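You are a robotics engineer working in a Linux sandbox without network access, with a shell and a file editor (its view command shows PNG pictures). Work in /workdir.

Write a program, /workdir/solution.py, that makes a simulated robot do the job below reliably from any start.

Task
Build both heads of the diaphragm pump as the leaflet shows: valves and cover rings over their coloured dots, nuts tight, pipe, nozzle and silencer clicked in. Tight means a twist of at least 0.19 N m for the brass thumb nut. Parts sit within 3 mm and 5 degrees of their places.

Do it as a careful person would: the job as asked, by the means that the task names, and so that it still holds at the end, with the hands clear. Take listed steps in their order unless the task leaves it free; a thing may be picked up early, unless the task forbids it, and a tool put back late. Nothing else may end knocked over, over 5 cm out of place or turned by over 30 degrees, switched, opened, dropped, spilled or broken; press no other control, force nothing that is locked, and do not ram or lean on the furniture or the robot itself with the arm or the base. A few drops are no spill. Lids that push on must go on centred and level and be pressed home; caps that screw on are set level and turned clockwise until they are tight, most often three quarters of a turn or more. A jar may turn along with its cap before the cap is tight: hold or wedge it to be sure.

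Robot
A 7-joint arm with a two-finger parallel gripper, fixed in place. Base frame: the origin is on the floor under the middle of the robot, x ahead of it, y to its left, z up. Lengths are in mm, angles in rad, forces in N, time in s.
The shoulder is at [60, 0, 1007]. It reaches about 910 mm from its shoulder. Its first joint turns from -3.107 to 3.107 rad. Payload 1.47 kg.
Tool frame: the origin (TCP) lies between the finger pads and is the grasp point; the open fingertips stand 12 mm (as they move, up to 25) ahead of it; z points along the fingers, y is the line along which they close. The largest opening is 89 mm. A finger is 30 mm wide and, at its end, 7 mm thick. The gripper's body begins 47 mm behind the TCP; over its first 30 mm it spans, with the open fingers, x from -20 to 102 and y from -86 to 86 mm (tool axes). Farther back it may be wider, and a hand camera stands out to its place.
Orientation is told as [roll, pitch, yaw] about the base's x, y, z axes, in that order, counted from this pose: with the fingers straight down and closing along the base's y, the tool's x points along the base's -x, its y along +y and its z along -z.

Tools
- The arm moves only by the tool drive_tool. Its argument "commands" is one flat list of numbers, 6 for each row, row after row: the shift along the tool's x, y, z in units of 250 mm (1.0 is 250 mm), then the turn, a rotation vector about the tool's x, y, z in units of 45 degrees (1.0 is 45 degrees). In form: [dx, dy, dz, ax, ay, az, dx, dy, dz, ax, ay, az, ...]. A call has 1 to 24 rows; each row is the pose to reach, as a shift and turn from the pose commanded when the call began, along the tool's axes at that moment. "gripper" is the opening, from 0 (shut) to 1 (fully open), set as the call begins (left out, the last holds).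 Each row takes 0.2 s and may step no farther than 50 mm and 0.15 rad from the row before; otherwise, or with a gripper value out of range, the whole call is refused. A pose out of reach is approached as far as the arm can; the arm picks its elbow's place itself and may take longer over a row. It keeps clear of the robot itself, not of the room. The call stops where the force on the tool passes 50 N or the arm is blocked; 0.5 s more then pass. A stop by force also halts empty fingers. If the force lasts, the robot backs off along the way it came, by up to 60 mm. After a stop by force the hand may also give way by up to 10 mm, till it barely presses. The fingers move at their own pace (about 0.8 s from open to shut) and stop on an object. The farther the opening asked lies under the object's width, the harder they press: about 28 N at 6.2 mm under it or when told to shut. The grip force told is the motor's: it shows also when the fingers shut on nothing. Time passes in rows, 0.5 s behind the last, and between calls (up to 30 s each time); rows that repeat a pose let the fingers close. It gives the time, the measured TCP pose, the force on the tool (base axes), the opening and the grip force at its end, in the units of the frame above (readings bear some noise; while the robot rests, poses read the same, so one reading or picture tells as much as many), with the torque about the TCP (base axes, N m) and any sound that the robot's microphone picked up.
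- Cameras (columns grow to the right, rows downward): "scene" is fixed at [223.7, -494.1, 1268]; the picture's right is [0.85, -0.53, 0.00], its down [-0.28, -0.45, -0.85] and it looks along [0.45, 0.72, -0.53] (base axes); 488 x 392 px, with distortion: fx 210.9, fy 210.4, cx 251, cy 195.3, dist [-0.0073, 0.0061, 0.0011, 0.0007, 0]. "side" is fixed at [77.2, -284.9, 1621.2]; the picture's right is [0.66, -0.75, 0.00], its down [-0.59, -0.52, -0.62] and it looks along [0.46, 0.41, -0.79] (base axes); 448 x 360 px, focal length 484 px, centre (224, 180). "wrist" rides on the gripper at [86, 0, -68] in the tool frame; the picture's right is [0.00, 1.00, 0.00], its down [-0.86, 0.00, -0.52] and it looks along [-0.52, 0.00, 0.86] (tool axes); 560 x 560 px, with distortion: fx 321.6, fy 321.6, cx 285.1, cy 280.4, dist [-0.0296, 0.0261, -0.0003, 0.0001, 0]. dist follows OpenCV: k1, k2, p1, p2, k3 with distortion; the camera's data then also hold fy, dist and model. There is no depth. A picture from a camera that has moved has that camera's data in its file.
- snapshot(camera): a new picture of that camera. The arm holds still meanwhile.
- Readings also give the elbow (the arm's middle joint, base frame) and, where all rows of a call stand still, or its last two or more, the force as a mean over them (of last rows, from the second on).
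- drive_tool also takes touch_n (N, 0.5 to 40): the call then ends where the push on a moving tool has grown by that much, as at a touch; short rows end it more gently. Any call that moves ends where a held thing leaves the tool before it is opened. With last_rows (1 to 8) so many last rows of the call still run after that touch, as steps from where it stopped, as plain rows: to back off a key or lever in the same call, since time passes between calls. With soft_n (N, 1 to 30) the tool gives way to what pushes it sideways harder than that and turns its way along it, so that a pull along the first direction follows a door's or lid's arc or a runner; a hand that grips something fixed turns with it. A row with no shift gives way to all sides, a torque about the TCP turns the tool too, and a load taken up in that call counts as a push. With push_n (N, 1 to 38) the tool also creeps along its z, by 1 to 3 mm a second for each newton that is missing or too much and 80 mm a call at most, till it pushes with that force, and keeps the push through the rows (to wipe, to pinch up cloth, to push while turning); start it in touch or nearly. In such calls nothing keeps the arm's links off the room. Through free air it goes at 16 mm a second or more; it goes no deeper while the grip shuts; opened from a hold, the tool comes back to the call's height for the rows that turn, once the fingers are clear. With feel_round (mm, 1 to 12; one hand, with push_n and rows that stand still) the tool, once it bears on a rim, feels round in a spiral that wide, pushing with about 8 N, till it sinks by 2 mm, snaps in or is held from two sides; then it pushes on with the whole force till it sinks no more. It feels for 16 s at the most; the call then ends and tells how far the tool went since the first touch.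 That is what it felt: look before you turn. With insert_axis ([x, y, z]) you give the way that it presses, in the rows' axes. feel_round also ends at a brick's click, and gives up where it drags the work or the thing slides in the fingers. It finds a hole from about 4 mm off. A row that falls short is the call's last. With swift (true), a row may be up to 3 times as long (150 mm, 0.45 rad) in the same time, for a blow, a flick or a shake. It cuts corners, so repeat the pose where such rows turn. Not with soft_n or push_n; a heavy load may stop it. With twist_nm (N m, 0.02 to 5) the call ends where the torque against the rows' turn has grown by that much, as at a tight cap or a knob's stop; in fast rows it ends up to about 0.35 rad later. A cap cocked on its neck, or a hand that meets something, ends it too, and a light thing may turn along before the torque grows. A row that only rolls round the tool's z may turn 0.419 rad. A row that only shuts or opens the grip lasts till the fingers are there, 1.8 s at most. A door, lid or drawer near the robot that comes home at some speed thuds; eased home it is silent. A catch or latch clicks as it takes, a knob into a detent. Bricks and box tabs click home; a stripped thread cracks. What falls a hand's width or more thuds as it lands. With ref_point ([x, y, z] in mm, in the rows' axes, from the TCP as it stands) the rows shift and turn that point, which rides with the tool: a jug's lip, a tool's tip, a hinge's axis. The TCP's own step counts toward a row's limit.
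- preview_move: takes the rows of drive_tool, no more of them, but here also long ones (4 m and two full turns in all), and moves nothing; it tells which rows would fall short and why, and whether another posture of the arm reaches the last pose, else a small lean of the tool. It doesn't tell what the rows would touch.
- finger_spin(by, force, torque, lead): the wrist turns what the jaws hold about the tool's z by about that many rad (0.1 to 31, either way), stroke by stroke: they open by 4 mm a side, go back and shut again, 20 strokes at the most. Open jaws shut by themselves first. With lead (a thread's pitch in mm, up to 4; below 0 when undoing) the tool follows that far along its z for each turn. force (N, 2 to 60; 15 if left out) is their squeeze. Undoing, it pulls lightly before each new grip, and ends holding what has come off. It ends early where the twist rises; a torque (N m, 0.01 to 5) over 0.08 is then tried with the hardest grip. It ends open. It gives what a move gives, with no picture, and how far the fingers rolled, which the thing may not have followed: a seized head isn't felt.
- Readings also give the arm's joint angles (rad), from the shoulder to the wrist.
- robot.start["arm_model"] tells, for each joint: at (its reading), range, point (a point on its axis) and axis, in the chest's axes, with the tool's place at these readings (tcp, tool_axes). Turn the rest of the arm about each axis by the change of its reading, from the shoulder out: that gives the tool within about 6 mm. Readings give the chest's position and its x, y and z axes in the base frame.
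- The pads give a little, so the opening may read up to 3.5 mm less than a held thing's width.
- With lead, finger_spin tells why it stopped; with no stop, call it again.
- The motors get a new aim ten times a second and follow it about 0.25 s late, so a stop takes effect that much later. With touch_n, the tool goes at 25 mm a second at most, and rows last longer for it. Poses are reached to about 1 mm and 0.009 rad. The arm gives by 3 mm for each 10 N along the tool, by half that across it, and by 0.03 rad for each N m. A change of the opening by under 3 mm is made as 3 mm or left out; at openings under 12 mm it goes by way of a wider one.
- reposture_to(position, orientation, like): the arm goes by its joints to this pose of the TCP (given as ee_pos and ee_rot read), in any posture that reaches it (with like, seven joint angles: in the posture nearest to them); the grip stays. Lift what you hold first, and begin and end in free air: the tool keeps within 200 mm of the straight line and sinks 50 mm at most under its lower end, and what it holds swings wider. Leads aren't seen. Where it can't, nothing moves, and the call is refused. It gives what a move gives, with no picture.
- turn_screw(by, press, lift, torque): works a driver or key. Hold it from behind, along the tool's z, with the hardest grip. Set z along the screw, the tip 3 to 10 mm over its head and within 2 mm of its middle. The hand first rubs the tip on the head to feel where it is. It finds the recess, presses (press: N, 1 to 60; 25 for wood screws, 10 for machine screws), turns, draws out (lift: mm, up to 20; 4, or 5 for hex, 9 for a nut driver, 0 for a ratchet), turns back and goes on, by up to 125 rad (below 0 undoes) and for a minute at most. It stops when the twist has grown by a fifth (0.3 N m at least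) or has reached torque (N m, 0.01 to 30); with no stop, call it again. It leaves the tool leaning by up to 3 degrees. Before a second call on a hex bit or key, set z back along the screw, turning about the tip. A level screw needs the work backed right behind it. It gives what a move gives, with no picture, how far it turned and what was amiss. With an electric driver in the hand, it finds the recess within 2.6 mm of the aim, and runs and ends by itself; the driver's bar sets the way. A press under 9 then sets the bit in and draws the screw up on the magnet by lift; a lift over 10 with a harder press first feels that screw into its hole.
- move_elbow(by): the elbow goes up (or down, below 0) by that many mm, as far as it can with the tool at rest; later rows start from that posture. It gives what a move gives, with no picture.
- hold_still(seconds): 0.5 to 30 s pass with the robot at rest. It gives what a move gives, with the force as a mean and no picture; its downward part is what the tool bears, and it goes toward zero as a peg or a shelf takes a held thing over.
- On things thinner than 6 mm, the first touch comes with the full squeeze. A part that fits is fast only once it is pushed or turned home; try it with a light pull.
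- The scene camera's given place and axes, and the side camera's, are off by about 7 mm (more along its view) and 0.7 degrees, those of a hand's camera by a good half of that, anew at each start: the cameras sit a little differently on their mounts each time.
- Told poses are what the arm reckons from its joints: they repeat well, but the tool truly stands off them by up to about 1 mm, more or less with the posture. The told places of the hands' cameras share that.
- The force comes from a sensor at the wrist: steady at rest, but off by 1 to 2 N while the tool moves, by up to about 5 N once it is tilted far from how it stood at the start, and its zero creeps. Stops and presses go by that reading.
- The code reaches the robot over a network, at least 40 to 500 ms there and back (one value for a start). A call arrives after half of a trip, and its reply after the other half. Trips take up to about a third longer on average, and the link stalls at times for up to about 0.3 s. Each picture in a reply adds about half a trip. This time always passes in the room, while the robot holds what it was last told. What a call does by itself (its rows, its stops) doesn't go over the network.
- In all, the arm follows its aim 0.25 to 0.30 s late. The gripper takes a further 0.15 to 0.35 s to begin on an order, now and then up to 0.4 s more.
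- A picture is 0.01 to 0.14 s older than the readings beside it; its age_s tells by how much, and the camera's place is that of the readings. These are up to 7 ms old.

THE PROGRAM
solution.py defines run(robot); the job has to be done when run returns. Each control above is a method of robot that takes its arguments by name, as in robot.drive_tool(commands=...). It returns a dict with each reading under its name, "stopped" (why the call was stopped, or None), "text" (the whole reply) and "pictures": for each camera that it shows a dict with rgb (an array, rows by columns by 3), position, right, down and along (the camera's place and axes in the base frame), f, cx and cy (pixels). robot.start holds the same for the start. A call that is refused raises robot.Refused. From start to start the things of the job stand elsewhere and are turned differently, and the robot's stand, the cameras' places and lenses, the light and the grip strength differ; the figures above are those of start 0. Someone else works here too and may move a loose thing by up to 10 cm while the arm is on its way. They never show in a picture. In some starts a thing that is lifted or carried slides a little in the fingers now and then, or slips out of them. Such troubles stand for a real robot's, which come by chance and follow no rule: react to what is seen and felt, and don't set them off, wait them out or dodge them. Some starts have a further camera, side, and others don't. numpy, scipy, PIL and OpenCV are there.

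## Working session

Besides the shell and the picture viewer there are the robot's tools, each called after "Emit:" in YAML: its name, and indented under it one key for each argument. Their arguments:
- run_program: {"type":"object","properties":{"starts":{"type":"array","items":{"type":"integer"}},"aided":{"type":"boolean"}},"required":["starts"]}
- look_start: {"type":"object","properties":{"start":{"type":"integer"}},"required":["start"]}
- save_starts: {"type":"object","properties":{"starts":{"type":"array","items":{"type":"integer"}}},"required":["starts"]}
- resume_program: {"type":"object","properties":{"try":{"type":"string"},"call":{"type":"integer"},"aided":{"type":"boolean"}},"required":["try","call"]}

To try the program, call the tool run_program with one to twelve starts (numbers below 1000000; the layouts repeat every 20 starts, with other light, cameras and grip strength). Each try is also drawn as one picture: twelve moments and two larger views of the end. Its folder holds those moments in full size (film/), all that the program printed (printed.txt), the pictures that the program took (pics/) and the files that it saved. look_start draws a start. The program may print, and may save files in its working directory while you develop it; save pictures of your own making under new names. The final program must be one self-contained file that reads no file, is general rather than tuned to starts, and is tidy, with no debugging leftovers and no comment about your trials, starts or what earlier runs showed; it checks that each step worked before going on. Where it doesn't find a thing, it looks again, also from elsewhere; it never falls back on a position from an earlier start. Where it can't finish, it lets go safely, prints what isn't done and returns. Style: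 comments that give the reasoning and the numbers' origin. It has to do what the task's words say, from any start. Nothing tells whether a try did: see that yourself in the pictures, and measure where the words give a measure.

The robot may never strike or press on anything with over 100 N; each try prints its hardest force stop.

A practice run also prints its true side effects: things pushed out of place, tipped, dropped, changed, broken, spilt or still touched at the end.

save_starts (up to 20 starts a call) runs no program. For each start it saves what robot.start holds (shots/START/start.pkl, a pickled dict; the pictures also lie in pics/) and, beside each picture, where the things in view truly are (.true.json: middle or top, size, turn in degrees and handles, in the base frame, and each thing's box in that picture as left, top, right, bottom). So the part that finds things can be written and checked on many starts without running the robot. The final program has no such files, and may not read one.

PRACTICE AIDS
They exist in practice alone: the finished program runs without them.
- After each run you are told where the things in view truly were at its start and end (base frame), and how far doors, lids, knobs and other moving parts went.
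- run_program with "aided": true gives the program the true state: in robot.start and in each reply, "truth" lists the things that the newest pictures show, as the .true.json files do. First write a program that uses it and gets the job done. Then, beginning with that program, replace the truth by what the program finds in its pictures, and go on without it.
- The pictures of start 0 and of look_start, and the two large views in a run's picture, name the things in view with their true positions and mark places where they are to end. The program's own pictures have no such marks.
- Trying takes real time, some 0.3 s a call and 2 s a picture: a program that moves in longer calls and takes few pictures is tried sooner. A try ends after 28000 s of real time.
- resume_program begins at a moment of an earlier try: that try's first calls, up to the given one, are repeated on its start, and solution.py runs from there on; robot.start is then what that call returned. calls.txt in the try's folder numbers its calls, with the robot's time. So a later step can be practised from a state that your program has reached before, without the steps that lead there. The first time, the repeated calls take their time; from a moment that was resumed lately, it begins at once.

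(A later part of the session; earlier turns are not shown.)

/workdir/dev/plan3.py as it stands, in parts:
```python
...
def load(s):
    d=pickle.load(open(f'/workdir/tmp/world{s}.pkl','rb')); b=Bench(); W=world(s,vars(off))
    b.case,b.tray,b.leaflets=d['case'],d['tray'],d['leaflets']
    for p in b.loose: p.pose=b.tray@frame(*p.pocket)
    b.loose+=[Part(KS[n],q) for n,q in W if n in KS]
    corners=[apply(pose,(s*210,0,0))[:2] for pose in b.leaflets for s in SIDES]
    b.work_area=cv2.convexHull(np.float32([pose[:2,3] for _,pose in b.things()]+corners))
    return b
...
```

View /workdir/runs/040_start273/film.png

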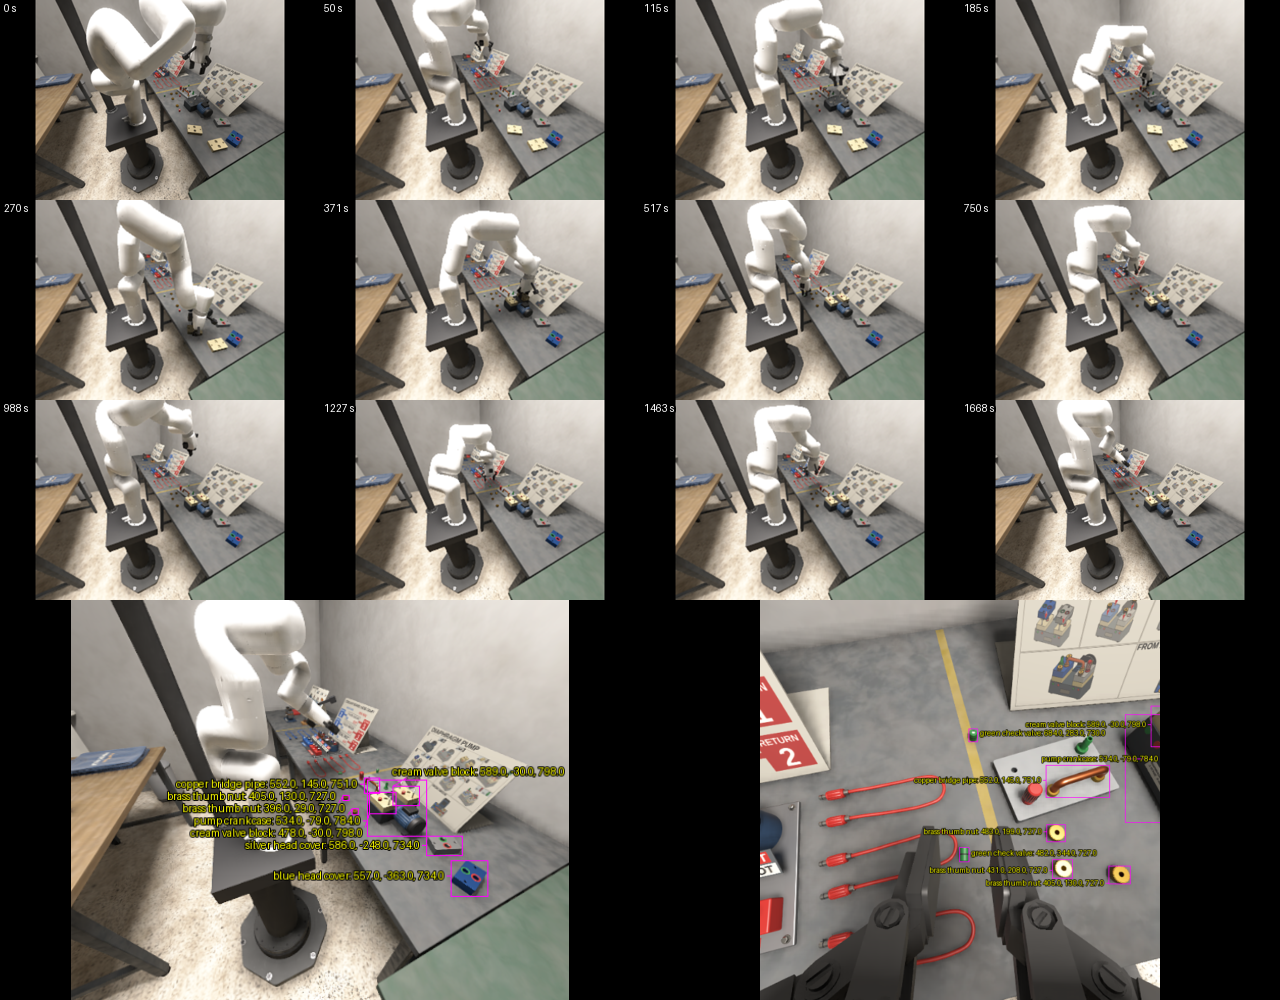

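```bash
cd /workdir; python3 - <<'E'
from PIL import Image, ImageDraw
import json
names=['433','448','476','564','651','738','824','910']
W=Image.new('RGB',(4*420,2*420))
for i,n in enumerate(names):
    im=Image.open(f'runs/040_start273/pics/{n}_wrist.png').convert('RGB').resize((420,420))
    j=json.load(open(f'runs/040_start273/pics/{n}_wrist.json'))
    ImageDraw.Draw(im).text((5,5),n+' '+str([round(v) for v in j['position']]),fill=(255,255,0))
    W.paste(im,(i%4*420,i//4*420))
W.save('tmp/m273.png'); print(j)
E
cat src/10_geometry.py | sed -n 1,257p
```

```text
{'position': [443.5, 353.5, 880.6], 'right': [-0.2204, -0.9754, 0.0006], 'down': [-0.9185, 0.2073, -0.3367], 'along': [0.3283, -0.0748, -0.9416], 'f': 321.6, 'cx': 285.1, 'cy': 280.4, 'fy': 321.6, 'dist': [-0.0296, 0.0261, -0.0003, 0.0001, 0], 'model': 'radial', 'age_s': 0.037}
from functools import cached_property, lru_cache
from itertools import islice, product
from operator import itemgetter

import cv2
import numpy as np
from scipy.spatial.transform import Rotation

PI = np.pi


# ---------------------------------------------------------------------------
# Poses (4 x 4 matrices; mm and rad)
# ---------------------------------------------------------------------------

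def pose_of(position, rotation):
    pose = np.eye(4)
    pose[:3, :3], pose[:3, 3] = rotation, position
    return pose


def frame(x=0.0, y=0.0, z=0.0, yaw=0.0):
    """An upright frame."""
    return pose_of((x, y, z), Rotation.from_euler("z", yaw).as_matrix())


def twist(step):
    """A shift and a rotation vector, six numbers, as a pose."""
    return pose_of(step[:3], Rotation.from_rotvec(step[3:]).as_matrix())


def nudged(pose, step):
    """The pose shifted, and turned about its own origin, by a twist along the base's axes."""
    return pose_of(pose[:3, 3] + step[:3], twist(step)[:3, :3] @ pose[:3, :3])


def tilted(about_x, about_y=0.0):
    return pose_of((0, 0, 0), Rotation.from_euler("xy", [about_x, about_y]).as_matrix())


def inverse(pose):
    return pose_of(-pose[:3, :3].T @ pose[:3, 3], pose[:3, :3].T)


def apply(pose, points):
    return np.asarray(points, float) @ pose[:3, :3].T + pose[:3, 3]


def raised(pose, height):
    return frame(z=height) @ pose


def at_height(pose, z):
    return raised(pose, z - pose[2, 3])


def yaw_of(pose):
    return np.arctan2(pose[1, 0], pose[0, 0])


def lean_of(pose):
    """The angle between a frame's z and the vertical."""
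    return np.arccos(np.clip(pose[2, 2], -1, 1))


def apart(a, b):
    """The level distance between two poses."""
    return np.linalg.norm(a[:2, 3] - b[:2, 3])


def wrap(angle):
    return (angle + PI) % (2 * PI) - PI


def unit(vectors):
    return vectors / np.maximum(np.linalg.norm(vectors, axis=-1, keepdims=True), 1e-9)


# ---------------------------------------------------------------------------
# Shapes: edges to match with a picture, and solids that hide or obstruct
# ---------------------------------------------------------------------------
# An edge is (points, tangents, radius). With a radius it is one side of a
# tube's outline, which moves round the tube with the viewpoint.

def ring(x, y, z, radius):
    count = int(16 + 3.2 * radius)
    angle = (np.arange(count) + 0.5) * 2 * PI / count
    c, s = np.cos(angle), np.sin(angle)
    return [(np.c_[x + radius * c, y + radius * s, np.full(count, z)],
             np.c_[-s, c, 0 * c], np.zeros(count))]


def line(a, b, radius=0.0, spacing=2.5):
    a, b = np.array(a, float), np.array(b, float)
    count = max(3, int(np.linalg.norm(b - a) / spacing))
    share = (np.arange(count)[:, None] + 0.5) / count
    return [(a + (b - a) * share, np.tile(unit(b - a), (count, 1)), np.full(count, radius))]


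def tube(a, b, radius, spacing=1.5):
    return line(a, b, radius, spacing) + line(b, a, radius, spacing)


def rectangle(half_x, half_y, z, corner):
    """The four straight sides of a rectangle with rounded corners."""
    x, y = half_x - corner, half_y - corner
    return [edge for s in (-1, 1)
            for edge in line((-x, s * half_y, z), (x, s * half_y, z))
            + line((s * half_x, -y, z), (s * half_x, y, z))]


def box(low, high):
    return [(False, np.array(low, float), np.array(high, float))]


def post(x, y, bottom, top, radius):
    return [(True, np.array([x - radius, y - radius, bottom], float),
             np.array([x + radius, y + radius, top], float))]


def surface(is_round, low, high, spacing):
    axes = [np.linspace(a, b, int(np.ceil((b - a) / spacing)) + 1) for a, b in zip(low, high)]
    grid = np.stack(np.meshgrid(*axes), axis=-1).reshape(-1, 3)
    grid = grid[np.any((grid == low) | (grid == high), axis=1)]
    if is_round:
        middle = (low + high)[:2] / 2
        out = grid[:, :2] - middle
        grid[:, :2] = middle + unit(out) * np.abs(out).max(axis=1, keepdims=True)
    return grid


class Shape:
    def __init__(self, edges, solids):
        self.edges = edges
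        self.points, self.tangents, self.radii = (
            np.concatenate([edge[i] for edge in edges or ring(0, 0, 0, 0)]) for i in range(3))
        self.solids = solids
        bounds = np.array([corner for _, *corners in solids for corner in corners])
        self.top, self.corners = bounds[:, 2].max(), np.array(list(product(*zip(bounds.min(0), bounds.max(0)))))

    @cached_property
    def skin(self):
        """Points on the solids, 5 mm apart at the most."""
        return np.concatenate([surface(*solid, 5) for solid in self.solids])

    def joined(self, other, offset):
        """This shape with another one added, shifted by offset."""
        return Shape(self.edges + [(other.points + offset, other.tangents, other.radii)],
                     self.solids + [(is_round, low + offset, high + offset) for is_round, low, high in other.solids])

    def outline(self, eye):
        """The edge points as seen from eye (in the shape's own frame)."""
        toward = eye - self.points
        toward -= self.tangents * np.sum(toward * self.tangents, axis=1, keepdims=True)
        sine = self.radii[:, None] / np.linalg.norm(toward, axis=1, keepdims=True)
        toward = unit(toward)
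        across = np.cross(self.tangents, toward) * np.sqrt(np.maximum(1 - sine ** 2, 0))
        return self.points + self.radii[:, None] * (toward * sine + across)

    def hides(self, points, eye, grow):
        """Whether the sight lines from points to eye cross a solid, grown by some mm."""
        ray = eye - points
        ray = np.where(np.abs(ray) < 1e-9, 1e-9, ray)
        hidden = np.zeros(len(points), bool)
        for is_round, low, high in self.solids:
            first, second = (low - grow - points) / ray, (high + grow - points) / ray
            enter = np.minimum(first, second).max(axis=1)
            leave = np.maximum(first, second).min(axis=1)
            if is_round:
                offset = points[:, :2] - (low + high)[:2] / 2
                radius = (high[0] - low[0]) / 2 + grow
                a, b = np.sum(ray[:, :2] ** 2, axis=1), np.sum(offset * ray[:, :2], axis=1)
                root = np.sqrt(np.maximum(b * b - a * (np.sum(offset ** 2, axis=1) - radius ** 2), 0))
                enter, leave = np.maximum(enter, (-b - root) / a), np.minimum(leave, (root - b) / a)
            hidden |= np.minimum(leave, 1) > np.maximum(enter, 0)
        return hidden

    def distances(self, points, limit):
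        """How near the points (in the shape's frame) come to each solid, up to limit; below 0 is inside."""
        least, most = points.min(axis=0) - limit, points.max(axis=0) + limit
        nearest = []
        for is_round, low, high in self.solids:
            if np.all(low < most) and np.all(high > least):
                offset = np.abs(points[points[:, 2] < high[2] + limit] - (low + high) / 2)
                out = offset - (high - low) / 2
                if is_round:
                    out = np.c_[np.hypot(offset[:, 0], offset[:, 1]) - (high - low)[0] / 2, out[:, 2]]
                nearest.append(np.min(np.linalg.norm(np.maximum(out, 0), axis=1) + np.minimum(out.max(axis=1), 0)))
        return [distance for distance in nearest if distance < limit]


def clearances(points, obstacles, limit):
    """The distances under limit between the points and the solids of the (shape, pose) pairs."""
    distances = []
    for shape, pose in obstacles:
        low = points[points[:, 2] < apply(pose, shape.corners)[:, 2].max() + limit]
        distances += shape.distances(apply(inverse(pose), low), limit) if len(low) else []
    return np.array(distances)


def clearance(points, obstacles, limit):
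    return clearances(points, obstacles, limit).min(initial=limit)


def lathe(sections, rings):
    """A turned body about z: sections are (bottom, top, radius), rings its round edges as (z, radius)."""
    sides = [edge for bottom, top, radius in sections if top - bottom > 4
             for edge in tube((0, 0, bottom + 1), (0, 0, top - 1), radius)]
    return Shape(sides + [edge for z, radius in rings for edge in ring(0, 0, z, radius)],
                 [solid for section in sections for solid in post(0, 0, *section)])


def ground(x, y, floor, things):
    """The height of the topmost solid at these places, of things that stand upright on floor."""
    heights = np.full(x.shape, float(floor))
    for shape, pose in things:
        local = apply(inverse(pose), np.stack([x, y, heights], axis=-1))[..., :2]
        for _, low, high in shape.solids if lean_of(pose) < 0.05 else ():
            inside = np.all((local > low[:2]) & (local < high[:2]), axis=-1)
            heights[inside] = np.maximum(heights[inside], pose[2, 3] + high[2])
    return heights


class Pattern:
    """A thing's colours from above, in percent of the bench's, as measured in survey pictures.

    patches are rounded boxes, painted in order. They are matched at height
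    over the bench, on a grid of cell mm, through yaws up to period (0 for a
    round thing). weights are those of brightness, red-green and yellow-blue.
    """

    def __init__(self, patches, height, cell, period, weights=(1, 1, 1), border=8):
        self.patches, self.height, self.cell, self.period = patches, height, cell, period
        self.weights, self.border = weights, border
        self.radius = max(np.hypot(abs(x) + half_x, abs(y) + half_y) + radius
                          for x, y, half_x, half_y, radius, _ in patches)

    def paint(self, x, y):
        """The colours at these places, and which of them lie within the border."""
        colours, window = np.full(x.shape + (3,), 100.0), np.zeros(x.shape, bool)
        for middle_x, middle_y, half_x, half_y, radius, colour in self.patches:
            distance = np.hypot(np.maximum(abs(x - middle_x) - half_x, 0), np.maximum(abs(y - middle_y) - half_y, 0))
            colours[distance <= radius] = colour
            window |= distance <= radius + self.border
        return colours, window


def patch(x, y, half_x, half_y, colour):
    return [(x, y, half_x, half_y, 0, colour)]


def spot(x, y, radius, colour):
    return [(x, y, 0, 0, radius, colour)]


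def shifted(patches, offset):
    return [(x + offset[0], y + offset[1], *rest) for x, y, *rest in patches]
```

View /workdir/tmp/m273.png

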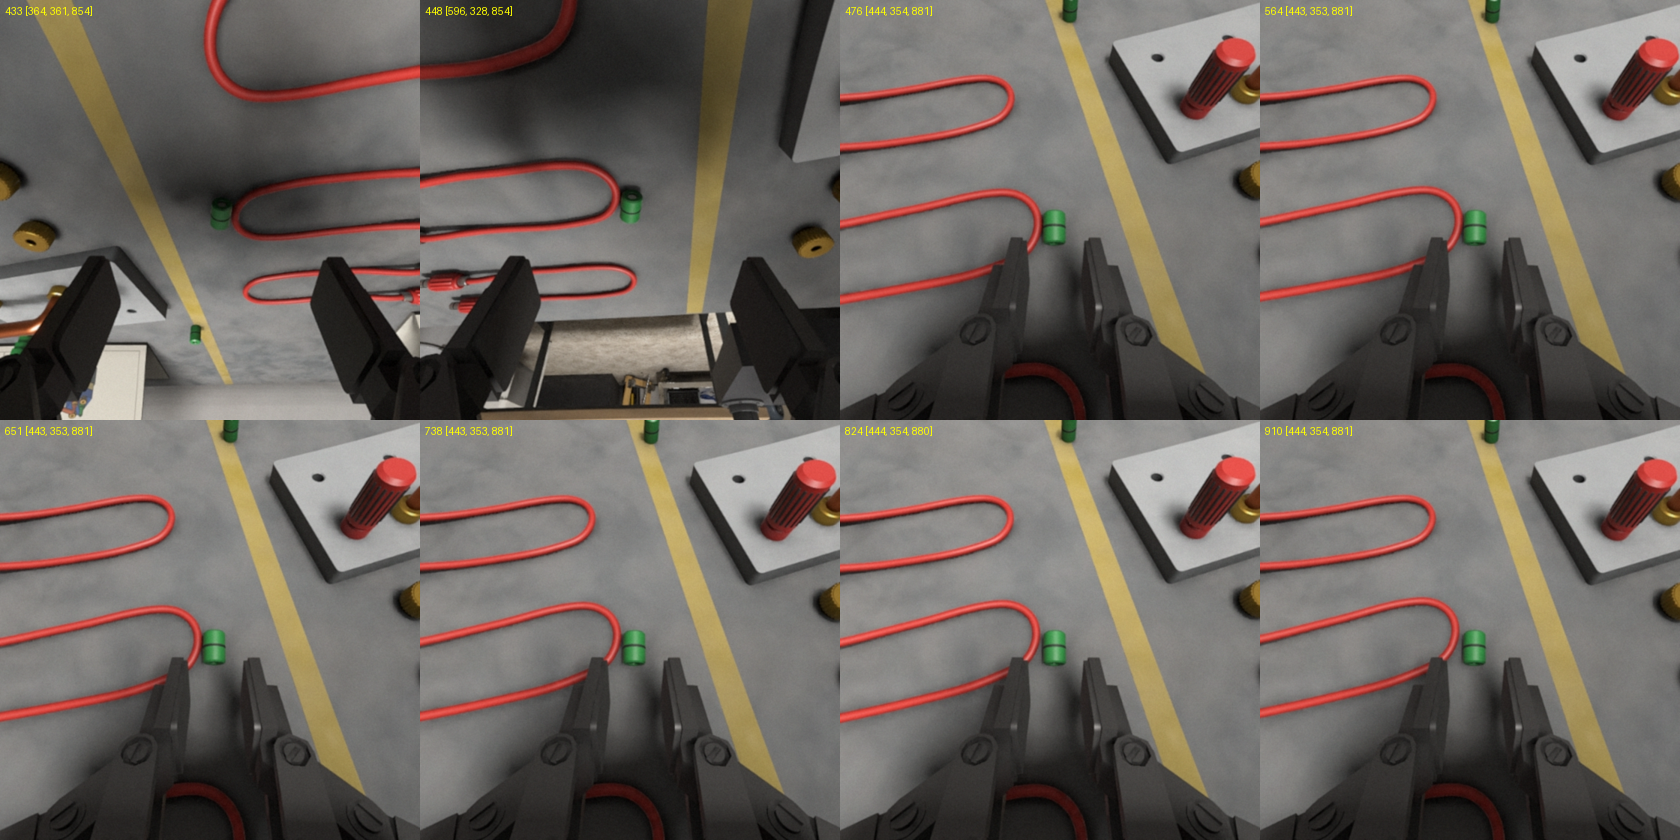

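```bash
cd /workdir; cat src/30_vision.py
```

```text
# ---------------------------------------------------------------------------
# Fitting shapes to pictures
# ---------------------------------------------------------------------------

# The wrist camera's usual place and axes in the tool frame, from comparing
# told camera poses with told tool poses.
MOUNT = pose_of((86.55, 0.0, -67.5), np.array(
    [[0, 1, 0], [-0.85568, 0, -0.5175], [-0.5175, 0, 0.85568]]).T)


class View:
    """A wrist picture, with the tool's pose and the hand's opening at that moment."""

    def __init__(self, picture, gap, correction, mount=MOUNT):
        self.rgb = picture["rgb"].astype(np.float32)
        # The square root evens out edges in shadow and edges in light.
        self.tones = 20 * np.sqrt(self.rgb + 8)
        axes = np.column_stack([picture["right"], picture["down"], picture["along"]])
        self.told = pose_of(picture["position"], Rotation.from_matrix(axes).as_matrix())
        self.tool = self.told @ inverse(mount)
        self.camera = self.told @ correction
        self.gap = gap
        self.focal = np.array([picture["f"], picture.get("fy", picture["f"])])
        self.centre = np.array([picture["cx"], picture["cy"]]) - 0.5
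        self.lens = np.array(picture.get("dist", np.zeros(5)), float)

    @property
    def eye(self):
        return self.camera[:3, 3]

    def project(self, points):
        local = (points - self.eye) @ self.camera[:3, :3]
        depth = np.maximum(local[..., 2], 1e-3)
        x, y = np.clip(local[..., 0] / depth, -2, 2), np.clip(local[..., 1] / depth, -2, 2)
        k1, k2, p1, p2, k3 = self.lens
        r2 = x * x + y * y
        radial = 1 + r2 * (k1 + r2 * (k2 + r2 * k3))
        return self.centre + self.focal * np.stack(
            [x * radial + 2 * p1 * x * y + p2 * (r2 + 2 * x * x),
             y * radial + 2 * p2 * x * y + p1 * (r2 + 2 * y * y)], axis=-1)

    def shows(self, points, others=()):
        """Whether points are in the frame and hidden neither by the hand nor by others."""
        pixels = self.project(points)
        seen = np.all((pixels > 5) & (pixels < np.array(self.rgb.shape[1::-1]) - 6), axis=1)
        for shape, pose in [(hand_shape(round(self.gap)), self.tool), *others]:
            back = inverse(pose)
            seen &= ~shape.hides(apply(back, points), apply(back, self.eye), 0.8)
        return seen

    def edges_of(self, shape, pose, others=()):
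        """The shape's visible edge points, their pixels and the edges' normals in the picture."""
        eye = apply(inverse(pose), self.eye)
        local = shape.outline(eye)
        points = apply(pose, local)
        seen = ~shape.hides(local, eye, -0.4) & self.shows(points, others)
        points, tangents = points[seen], shape.tangents[seen] @ pose[:3, :3].T
        pixels = self.project(points)
        along = unit(self.project(points + 0.2 * tangents) - pixels)
        return points, pixels, along[:, ::-1] * [1, -1]

    def find_edges(self, pixels, normals, reach):
        """Along each normal: the offset (px) and the strength of the likeliest edge."""
        steps = np.arange(-reach - 1.5, reach + 1.51, 0.5)
        spots = pixels[:, None] + steps[:, None] * normals[:, None]
        along = (normals[:, ::-1] * [1, -1])[:, None]
        profile = sum(sample(self.tones, spots + side * along) for side in (-1, 0, 1)) / 3
        slope = np.sqrt(np.mean((profile[:, 2:] - profile[:, :-2]) ** 2, axis=2))
        middle, steps = slope[:, 1:-1], steps[2:-2]
        is_peak = (middle >= slope[:, :-2]) & (middle > slope[:, 2:])
        merit = is_peak * np.sqrt(middle) * np.exp(-0.5 * (steps / (0.8 * reach)) ** 2)
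        rows, best = np.arange(len(pixels)), merit.argmax(axis=1)
        before, peak, after = (slope[rows, best + i] for i in range(3))
        fine = 0.25 * (before - after) / np.minimum(before - 2 * peak + after, -1e-6)
        return steps[best] + np.clip(fine, -0.5, 0.5), np.where(merit[rows, best] > 0, peak, 0)

    def matches(self, shape, pose, others, reach):
        """Points, their misses (px), their weights and the misses' slope by position."""
        points, pixels, normals = self.edges_of(shape, pose, others)
        if len(points) == 0:
            return points, np.zeros(0), np.zeros(0), points
        miss, strength = self.find_edges(pixels, normals, reach)
        slope = np.column_stack([np.sum((self.project(points + 0.01 * axis) - pixels) * normals, axis=1)
                                 for axis in np.eye(3)]) / 0.01
        # The cameras' grain makes slopes of up to about 3.
        return points, miss, np.clip((strength - 3) / 5, 0, 1), slope


def sample(image, pixels, method=cv2.INTER_CUBIC):
    pixels = pixels.astype(np.float32)
    return cv2.remap(image, pixels[..., 0], pixels[..., 1], method, borderMode=cv2.BORDER_REPLICATE)


def motion_slope(points, slope, pivot):
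    """The misses' slope by a shift and turn along the axes of the frame pivot."""
    axes = pivot[:3, :3]
    return np.c_[slope @ axes, np.cross(points - pivot[:3, 3], slope) @ axes]


def solve_robustly(slopes, misses, weights, scale, stiffness, pull):
    """The step that best explains the misses; those beyond scale (px) fade out (Cauchy)."""
    step = np.zeros(slopes.shape[1])
    for round_ in range(6):
        fade = weights / (1 + ((misses - slopes @ step) / (scale * (3 if round_ == 0 else 1))) ** 2)
        normal = slopes.T @ (slopes * fade[:, None]) + np.diag(stiffness)
        step = np.linalg.solve(normal, slopes.T @ (fade * misses) - stiffness * pull)
    return step


class Fit:
    """A shape's pose, refined from a guess on the edges in some views.

    spread is how far the guess may be off (three shifts, three turns) along
    the axes of pivot, a frame given in the shape's own. share is the part of
    the visible edge that lies on an edge of the pictures in the end.
    """

    def __init__(self, views, shape, guess, spread, others=(), pivot=np.eye(4), reaches=(5, 3, 2, 1.5)):
        self.views, self.shape, self.others = views, shape, others
        stiffness = 1 / np.maximum(spread, 1e-5) ** 2
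        self.pose, self.step = guess, np.zeros(6)
        for reach in reaches:
            points, miss, weight, slope = self.matches(self.pose, reach)
            self.step += solve_robustly(motion_slope(points, slope, self.pose @ pivot), miss, weight,
                                        max(0.5, reach / 3), stiffness, self.step)
            self.pose = guess @ pivot @ twist(self.step) @ inverse(pivot)
        self.share, self.count = self.share_and_count(self.pose)

    def matches(self, pose, reach):
        return map(np.concatenate, zip(*(view.matches(self.shape, pose, self.others, reach) for view in self.views)))

    def share_and_count(self, pose):
        _, miss, weight, _ = self.matches(pose, 2)
        return np.sum(weight * (np.abs(miss) < 0.9)) / max(len(miss), 12), len(miss)

    def stands_out(self):
        """Whether the share is clearly more than the shape finds by chance, a little to the side.

        Chance gives about 0.1 on the bare bench, 0.3 among things and 0.5 on a speckled floor.
        """
        beside = [self.share_and_count(frame(x, y) @ self.pose)[0] for x, y in product((-5, 5), repeat=2)]
        return self.share > np.mean(beside) + 0.27


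def adjust_jointly(views, shape, pose, correction, height_spread):
    """The camera's correction and the pump's pose that suit all the views at once, and the share of edges found.

    The views keep the cameras so found.
    """
    # Expected errors: the mount 4 mm (more along its view) and 0.4 degrees;
    # the crankcase stands level; each told pose is good to 0.15 mm.
    spread = np.r_[4, 4, 10, np.full(3, 0.008), 20, 20, height_spread, 0.002, 0.002, 0.2, np.full(3 * len(views), 0.15)]
    total = np.zeros(len(spread))
    for reach in (9, 7, 5, 4, 3, 2, 2, 1.5):
        slopes, misses, weights = [], [], []
        for i, view in enumerate(views):
            view.camera = frame(*total[12 + 3 * i:15 + 3 * i]) @ view.told @ correction @ twist(total[:6])
            points, miss, weight, slope = view.matches(shape, pose @ twist(total[6:12]), (), reach)
            block = np.zeros((len(miss), len(spread)))
            block[:, :6] = -motion_slope(points, slope, view.camera)
            block[:, 6:12] = motion_slope(points, slope, pose @ twist(total[6:12]))
            block[:, 12 + 3 * i:15 + 3 * i] = -slope
            slopes.append(block), misses.append(miss), weights.append(weight)
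        miss, weight = np.concatenate(misses), np.concatenate(weights)
        total += solve_robustly(np.vstack(slopes), miss, weight, max(0.5, reach / 3), spread ** -2, total)
    share = np.mean(weight * (np.abs(miss) < 0.9))
    return correction @ twist(total[:6]), pose @ twist(total[6:12]), share


def calibrate(views, shape, pose, correction, height_spread):
    """The best joint adjustment from poses round the guess; from 10 mm off, one may lock onto the wrong edges."""
    def adjusted(start):
        return adjust_jointly(views, shape, start, correction, height_spread)

    starts = [pose @ frame(x, y) for x, y in product((0, -9, 9), repeat=2)]
    return adjusted(max(starts, key=lambda start: adjusted(start)[2]))
```

```bash
cd /workdir && md5sum solution.py tmp/final_040.py && ls runs | grep '^040' && ls runs/040_start272 runs/040_start272/pics | tail -20 && wc -l solution.py src/* && ls dev
```

```text
ec20359ee8e9ff8cb5fa6917f3cc79f3  solution.py
ec20359ee8e9ff8cb5fa6917f3cc79f3  tmp/final_040.py
040_start272
040_start273
040_start274
040_start275
040_start276
040_start277
040_start278
040_start279
040_start280
040_start283
040_start285
040_start287
882_wrist.json
882_wrist.png
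886_wrist.json
886_wrist.png
889_wrist.json
889_wrist.png
908_wrist.json
908_wrist.png
938_wrist.json
938_wrist.png
947_wrist.json
947_wrist.png
951_wrist.json
951_wrist.png
954_wrist.json
954_wrist.png
969_wrist.json
969_wrist.png
997_wrist.json
997_wrist.png
  2213 solution.py
    15 src/00_about.py
   257 src/10_geometry.py
   200 src/20_kit.py
   178 src/30_vision.py
   256 src/35_finding.py
   280 src/40_arm.py
   206 src/50_planning.py
   312 src/60_bench.py
   551 src/70_building.py
  4468 total
base.py
build.sh
cal1.py
cal2.py
col.py
det.py
det2.py
devhead.py
dims.py
ed.py
exam1.py
exam2.py
exam3.py
exam4.py
exdump.py
far1.py
far2.py
far3.py
far4.py
far5.py
far6.py
grips.py
leaf2.py
leaf3.py
map1.py
mkx.py
mos.py
mounts.py
off.py
offs.py
offs2.py
offs3.py
ov.py
plan1.py
plan2.py
plan3.py
plan4.py
prof.py
replay.py
stat.py
state.py
stuck.py
stuck2.py
stuck3.py
sum.py
surv.py
surv2.py
surv3.py
surv4.py
t1.py
t10.py
t11.py
t12.py
t13.py
t14.py
t15.py
t16.py
t17.py
t18.py
t19.py
t2.py
t20.py
t21.py
t22.py
t3.py
t4.py
t5.py
t6.py
t7.py
t8.py
t9.py
tmp1.py
truth.py
v.py
vis.py
wall.py
worlds.py
x_drag.py
x_drop.py
x_far.py
x_lay.py
x_near.py
x_state.py
x_torque.py
x_torque2.py
```

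```bash
cd /workdir && cat > tmp/mont040.py <<'EOF'
import glob, os, re
from PIL import Image, ImageDraw
runs = sorted(glob.glob('runs/040_start*'))
W=420
m = Image.new('RGB',(W*4,W*3))
for i,r in enumerate(runs):
    fs = sorted(glob.glob(r+'/pics/*_wrist.png'), key=lambda f:int(os.path.basename(f).split('_')[0]))
    im = Image.open(fs[-1]).convert('RGB').resize((W,W))
    ImageDraw.Draw(im).text((4,4), r[-3:]+' '+os.path.basename(fs[-1]), fill=(255,255,0))
    m.paste(im,((i%4)*W,(i//4)*W))
m.save('tmp/mont040.png')
EOF
python3 tmp/mont040.py; for r in runs/040_start*; do echo == $r; cat $r/printed.txt | tail -4; done
```

```text
== runs/040_start272
== runs/040_start273
Not done: the thumb nut at (55, 36) on the crankcase.
Not done: the pipe at (0, 0) on the crankcase.
Not done: the nozzle at (-69, 0) on the crankcase.
Not done: the silencer at (69, 0) on the crankcase.
== runs/040_start274
Trouble: the part slipped out of the fingers. Looking again.
Trouble: the part slipped out of the fingers. Looking again.
Trouble: the part slipped out of the fingers. Looking again.
== runs/040_start275
== runs/040_start276
Trouble: the green valve is no longer where it was seen. Looking again.
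== runs/040_start277
== runs/040_start278
Trouble: the valve block is no longer where it was seen. Looking again.
== runs/040_start279
== runs/040_start280
== runs/040_start283
Trouble: the part slipped out of the fingers. Looking again.
== runs/040_start285
== runs/040_start287
Trouble: the red valve is no longer where it was seen. Looking again.
```

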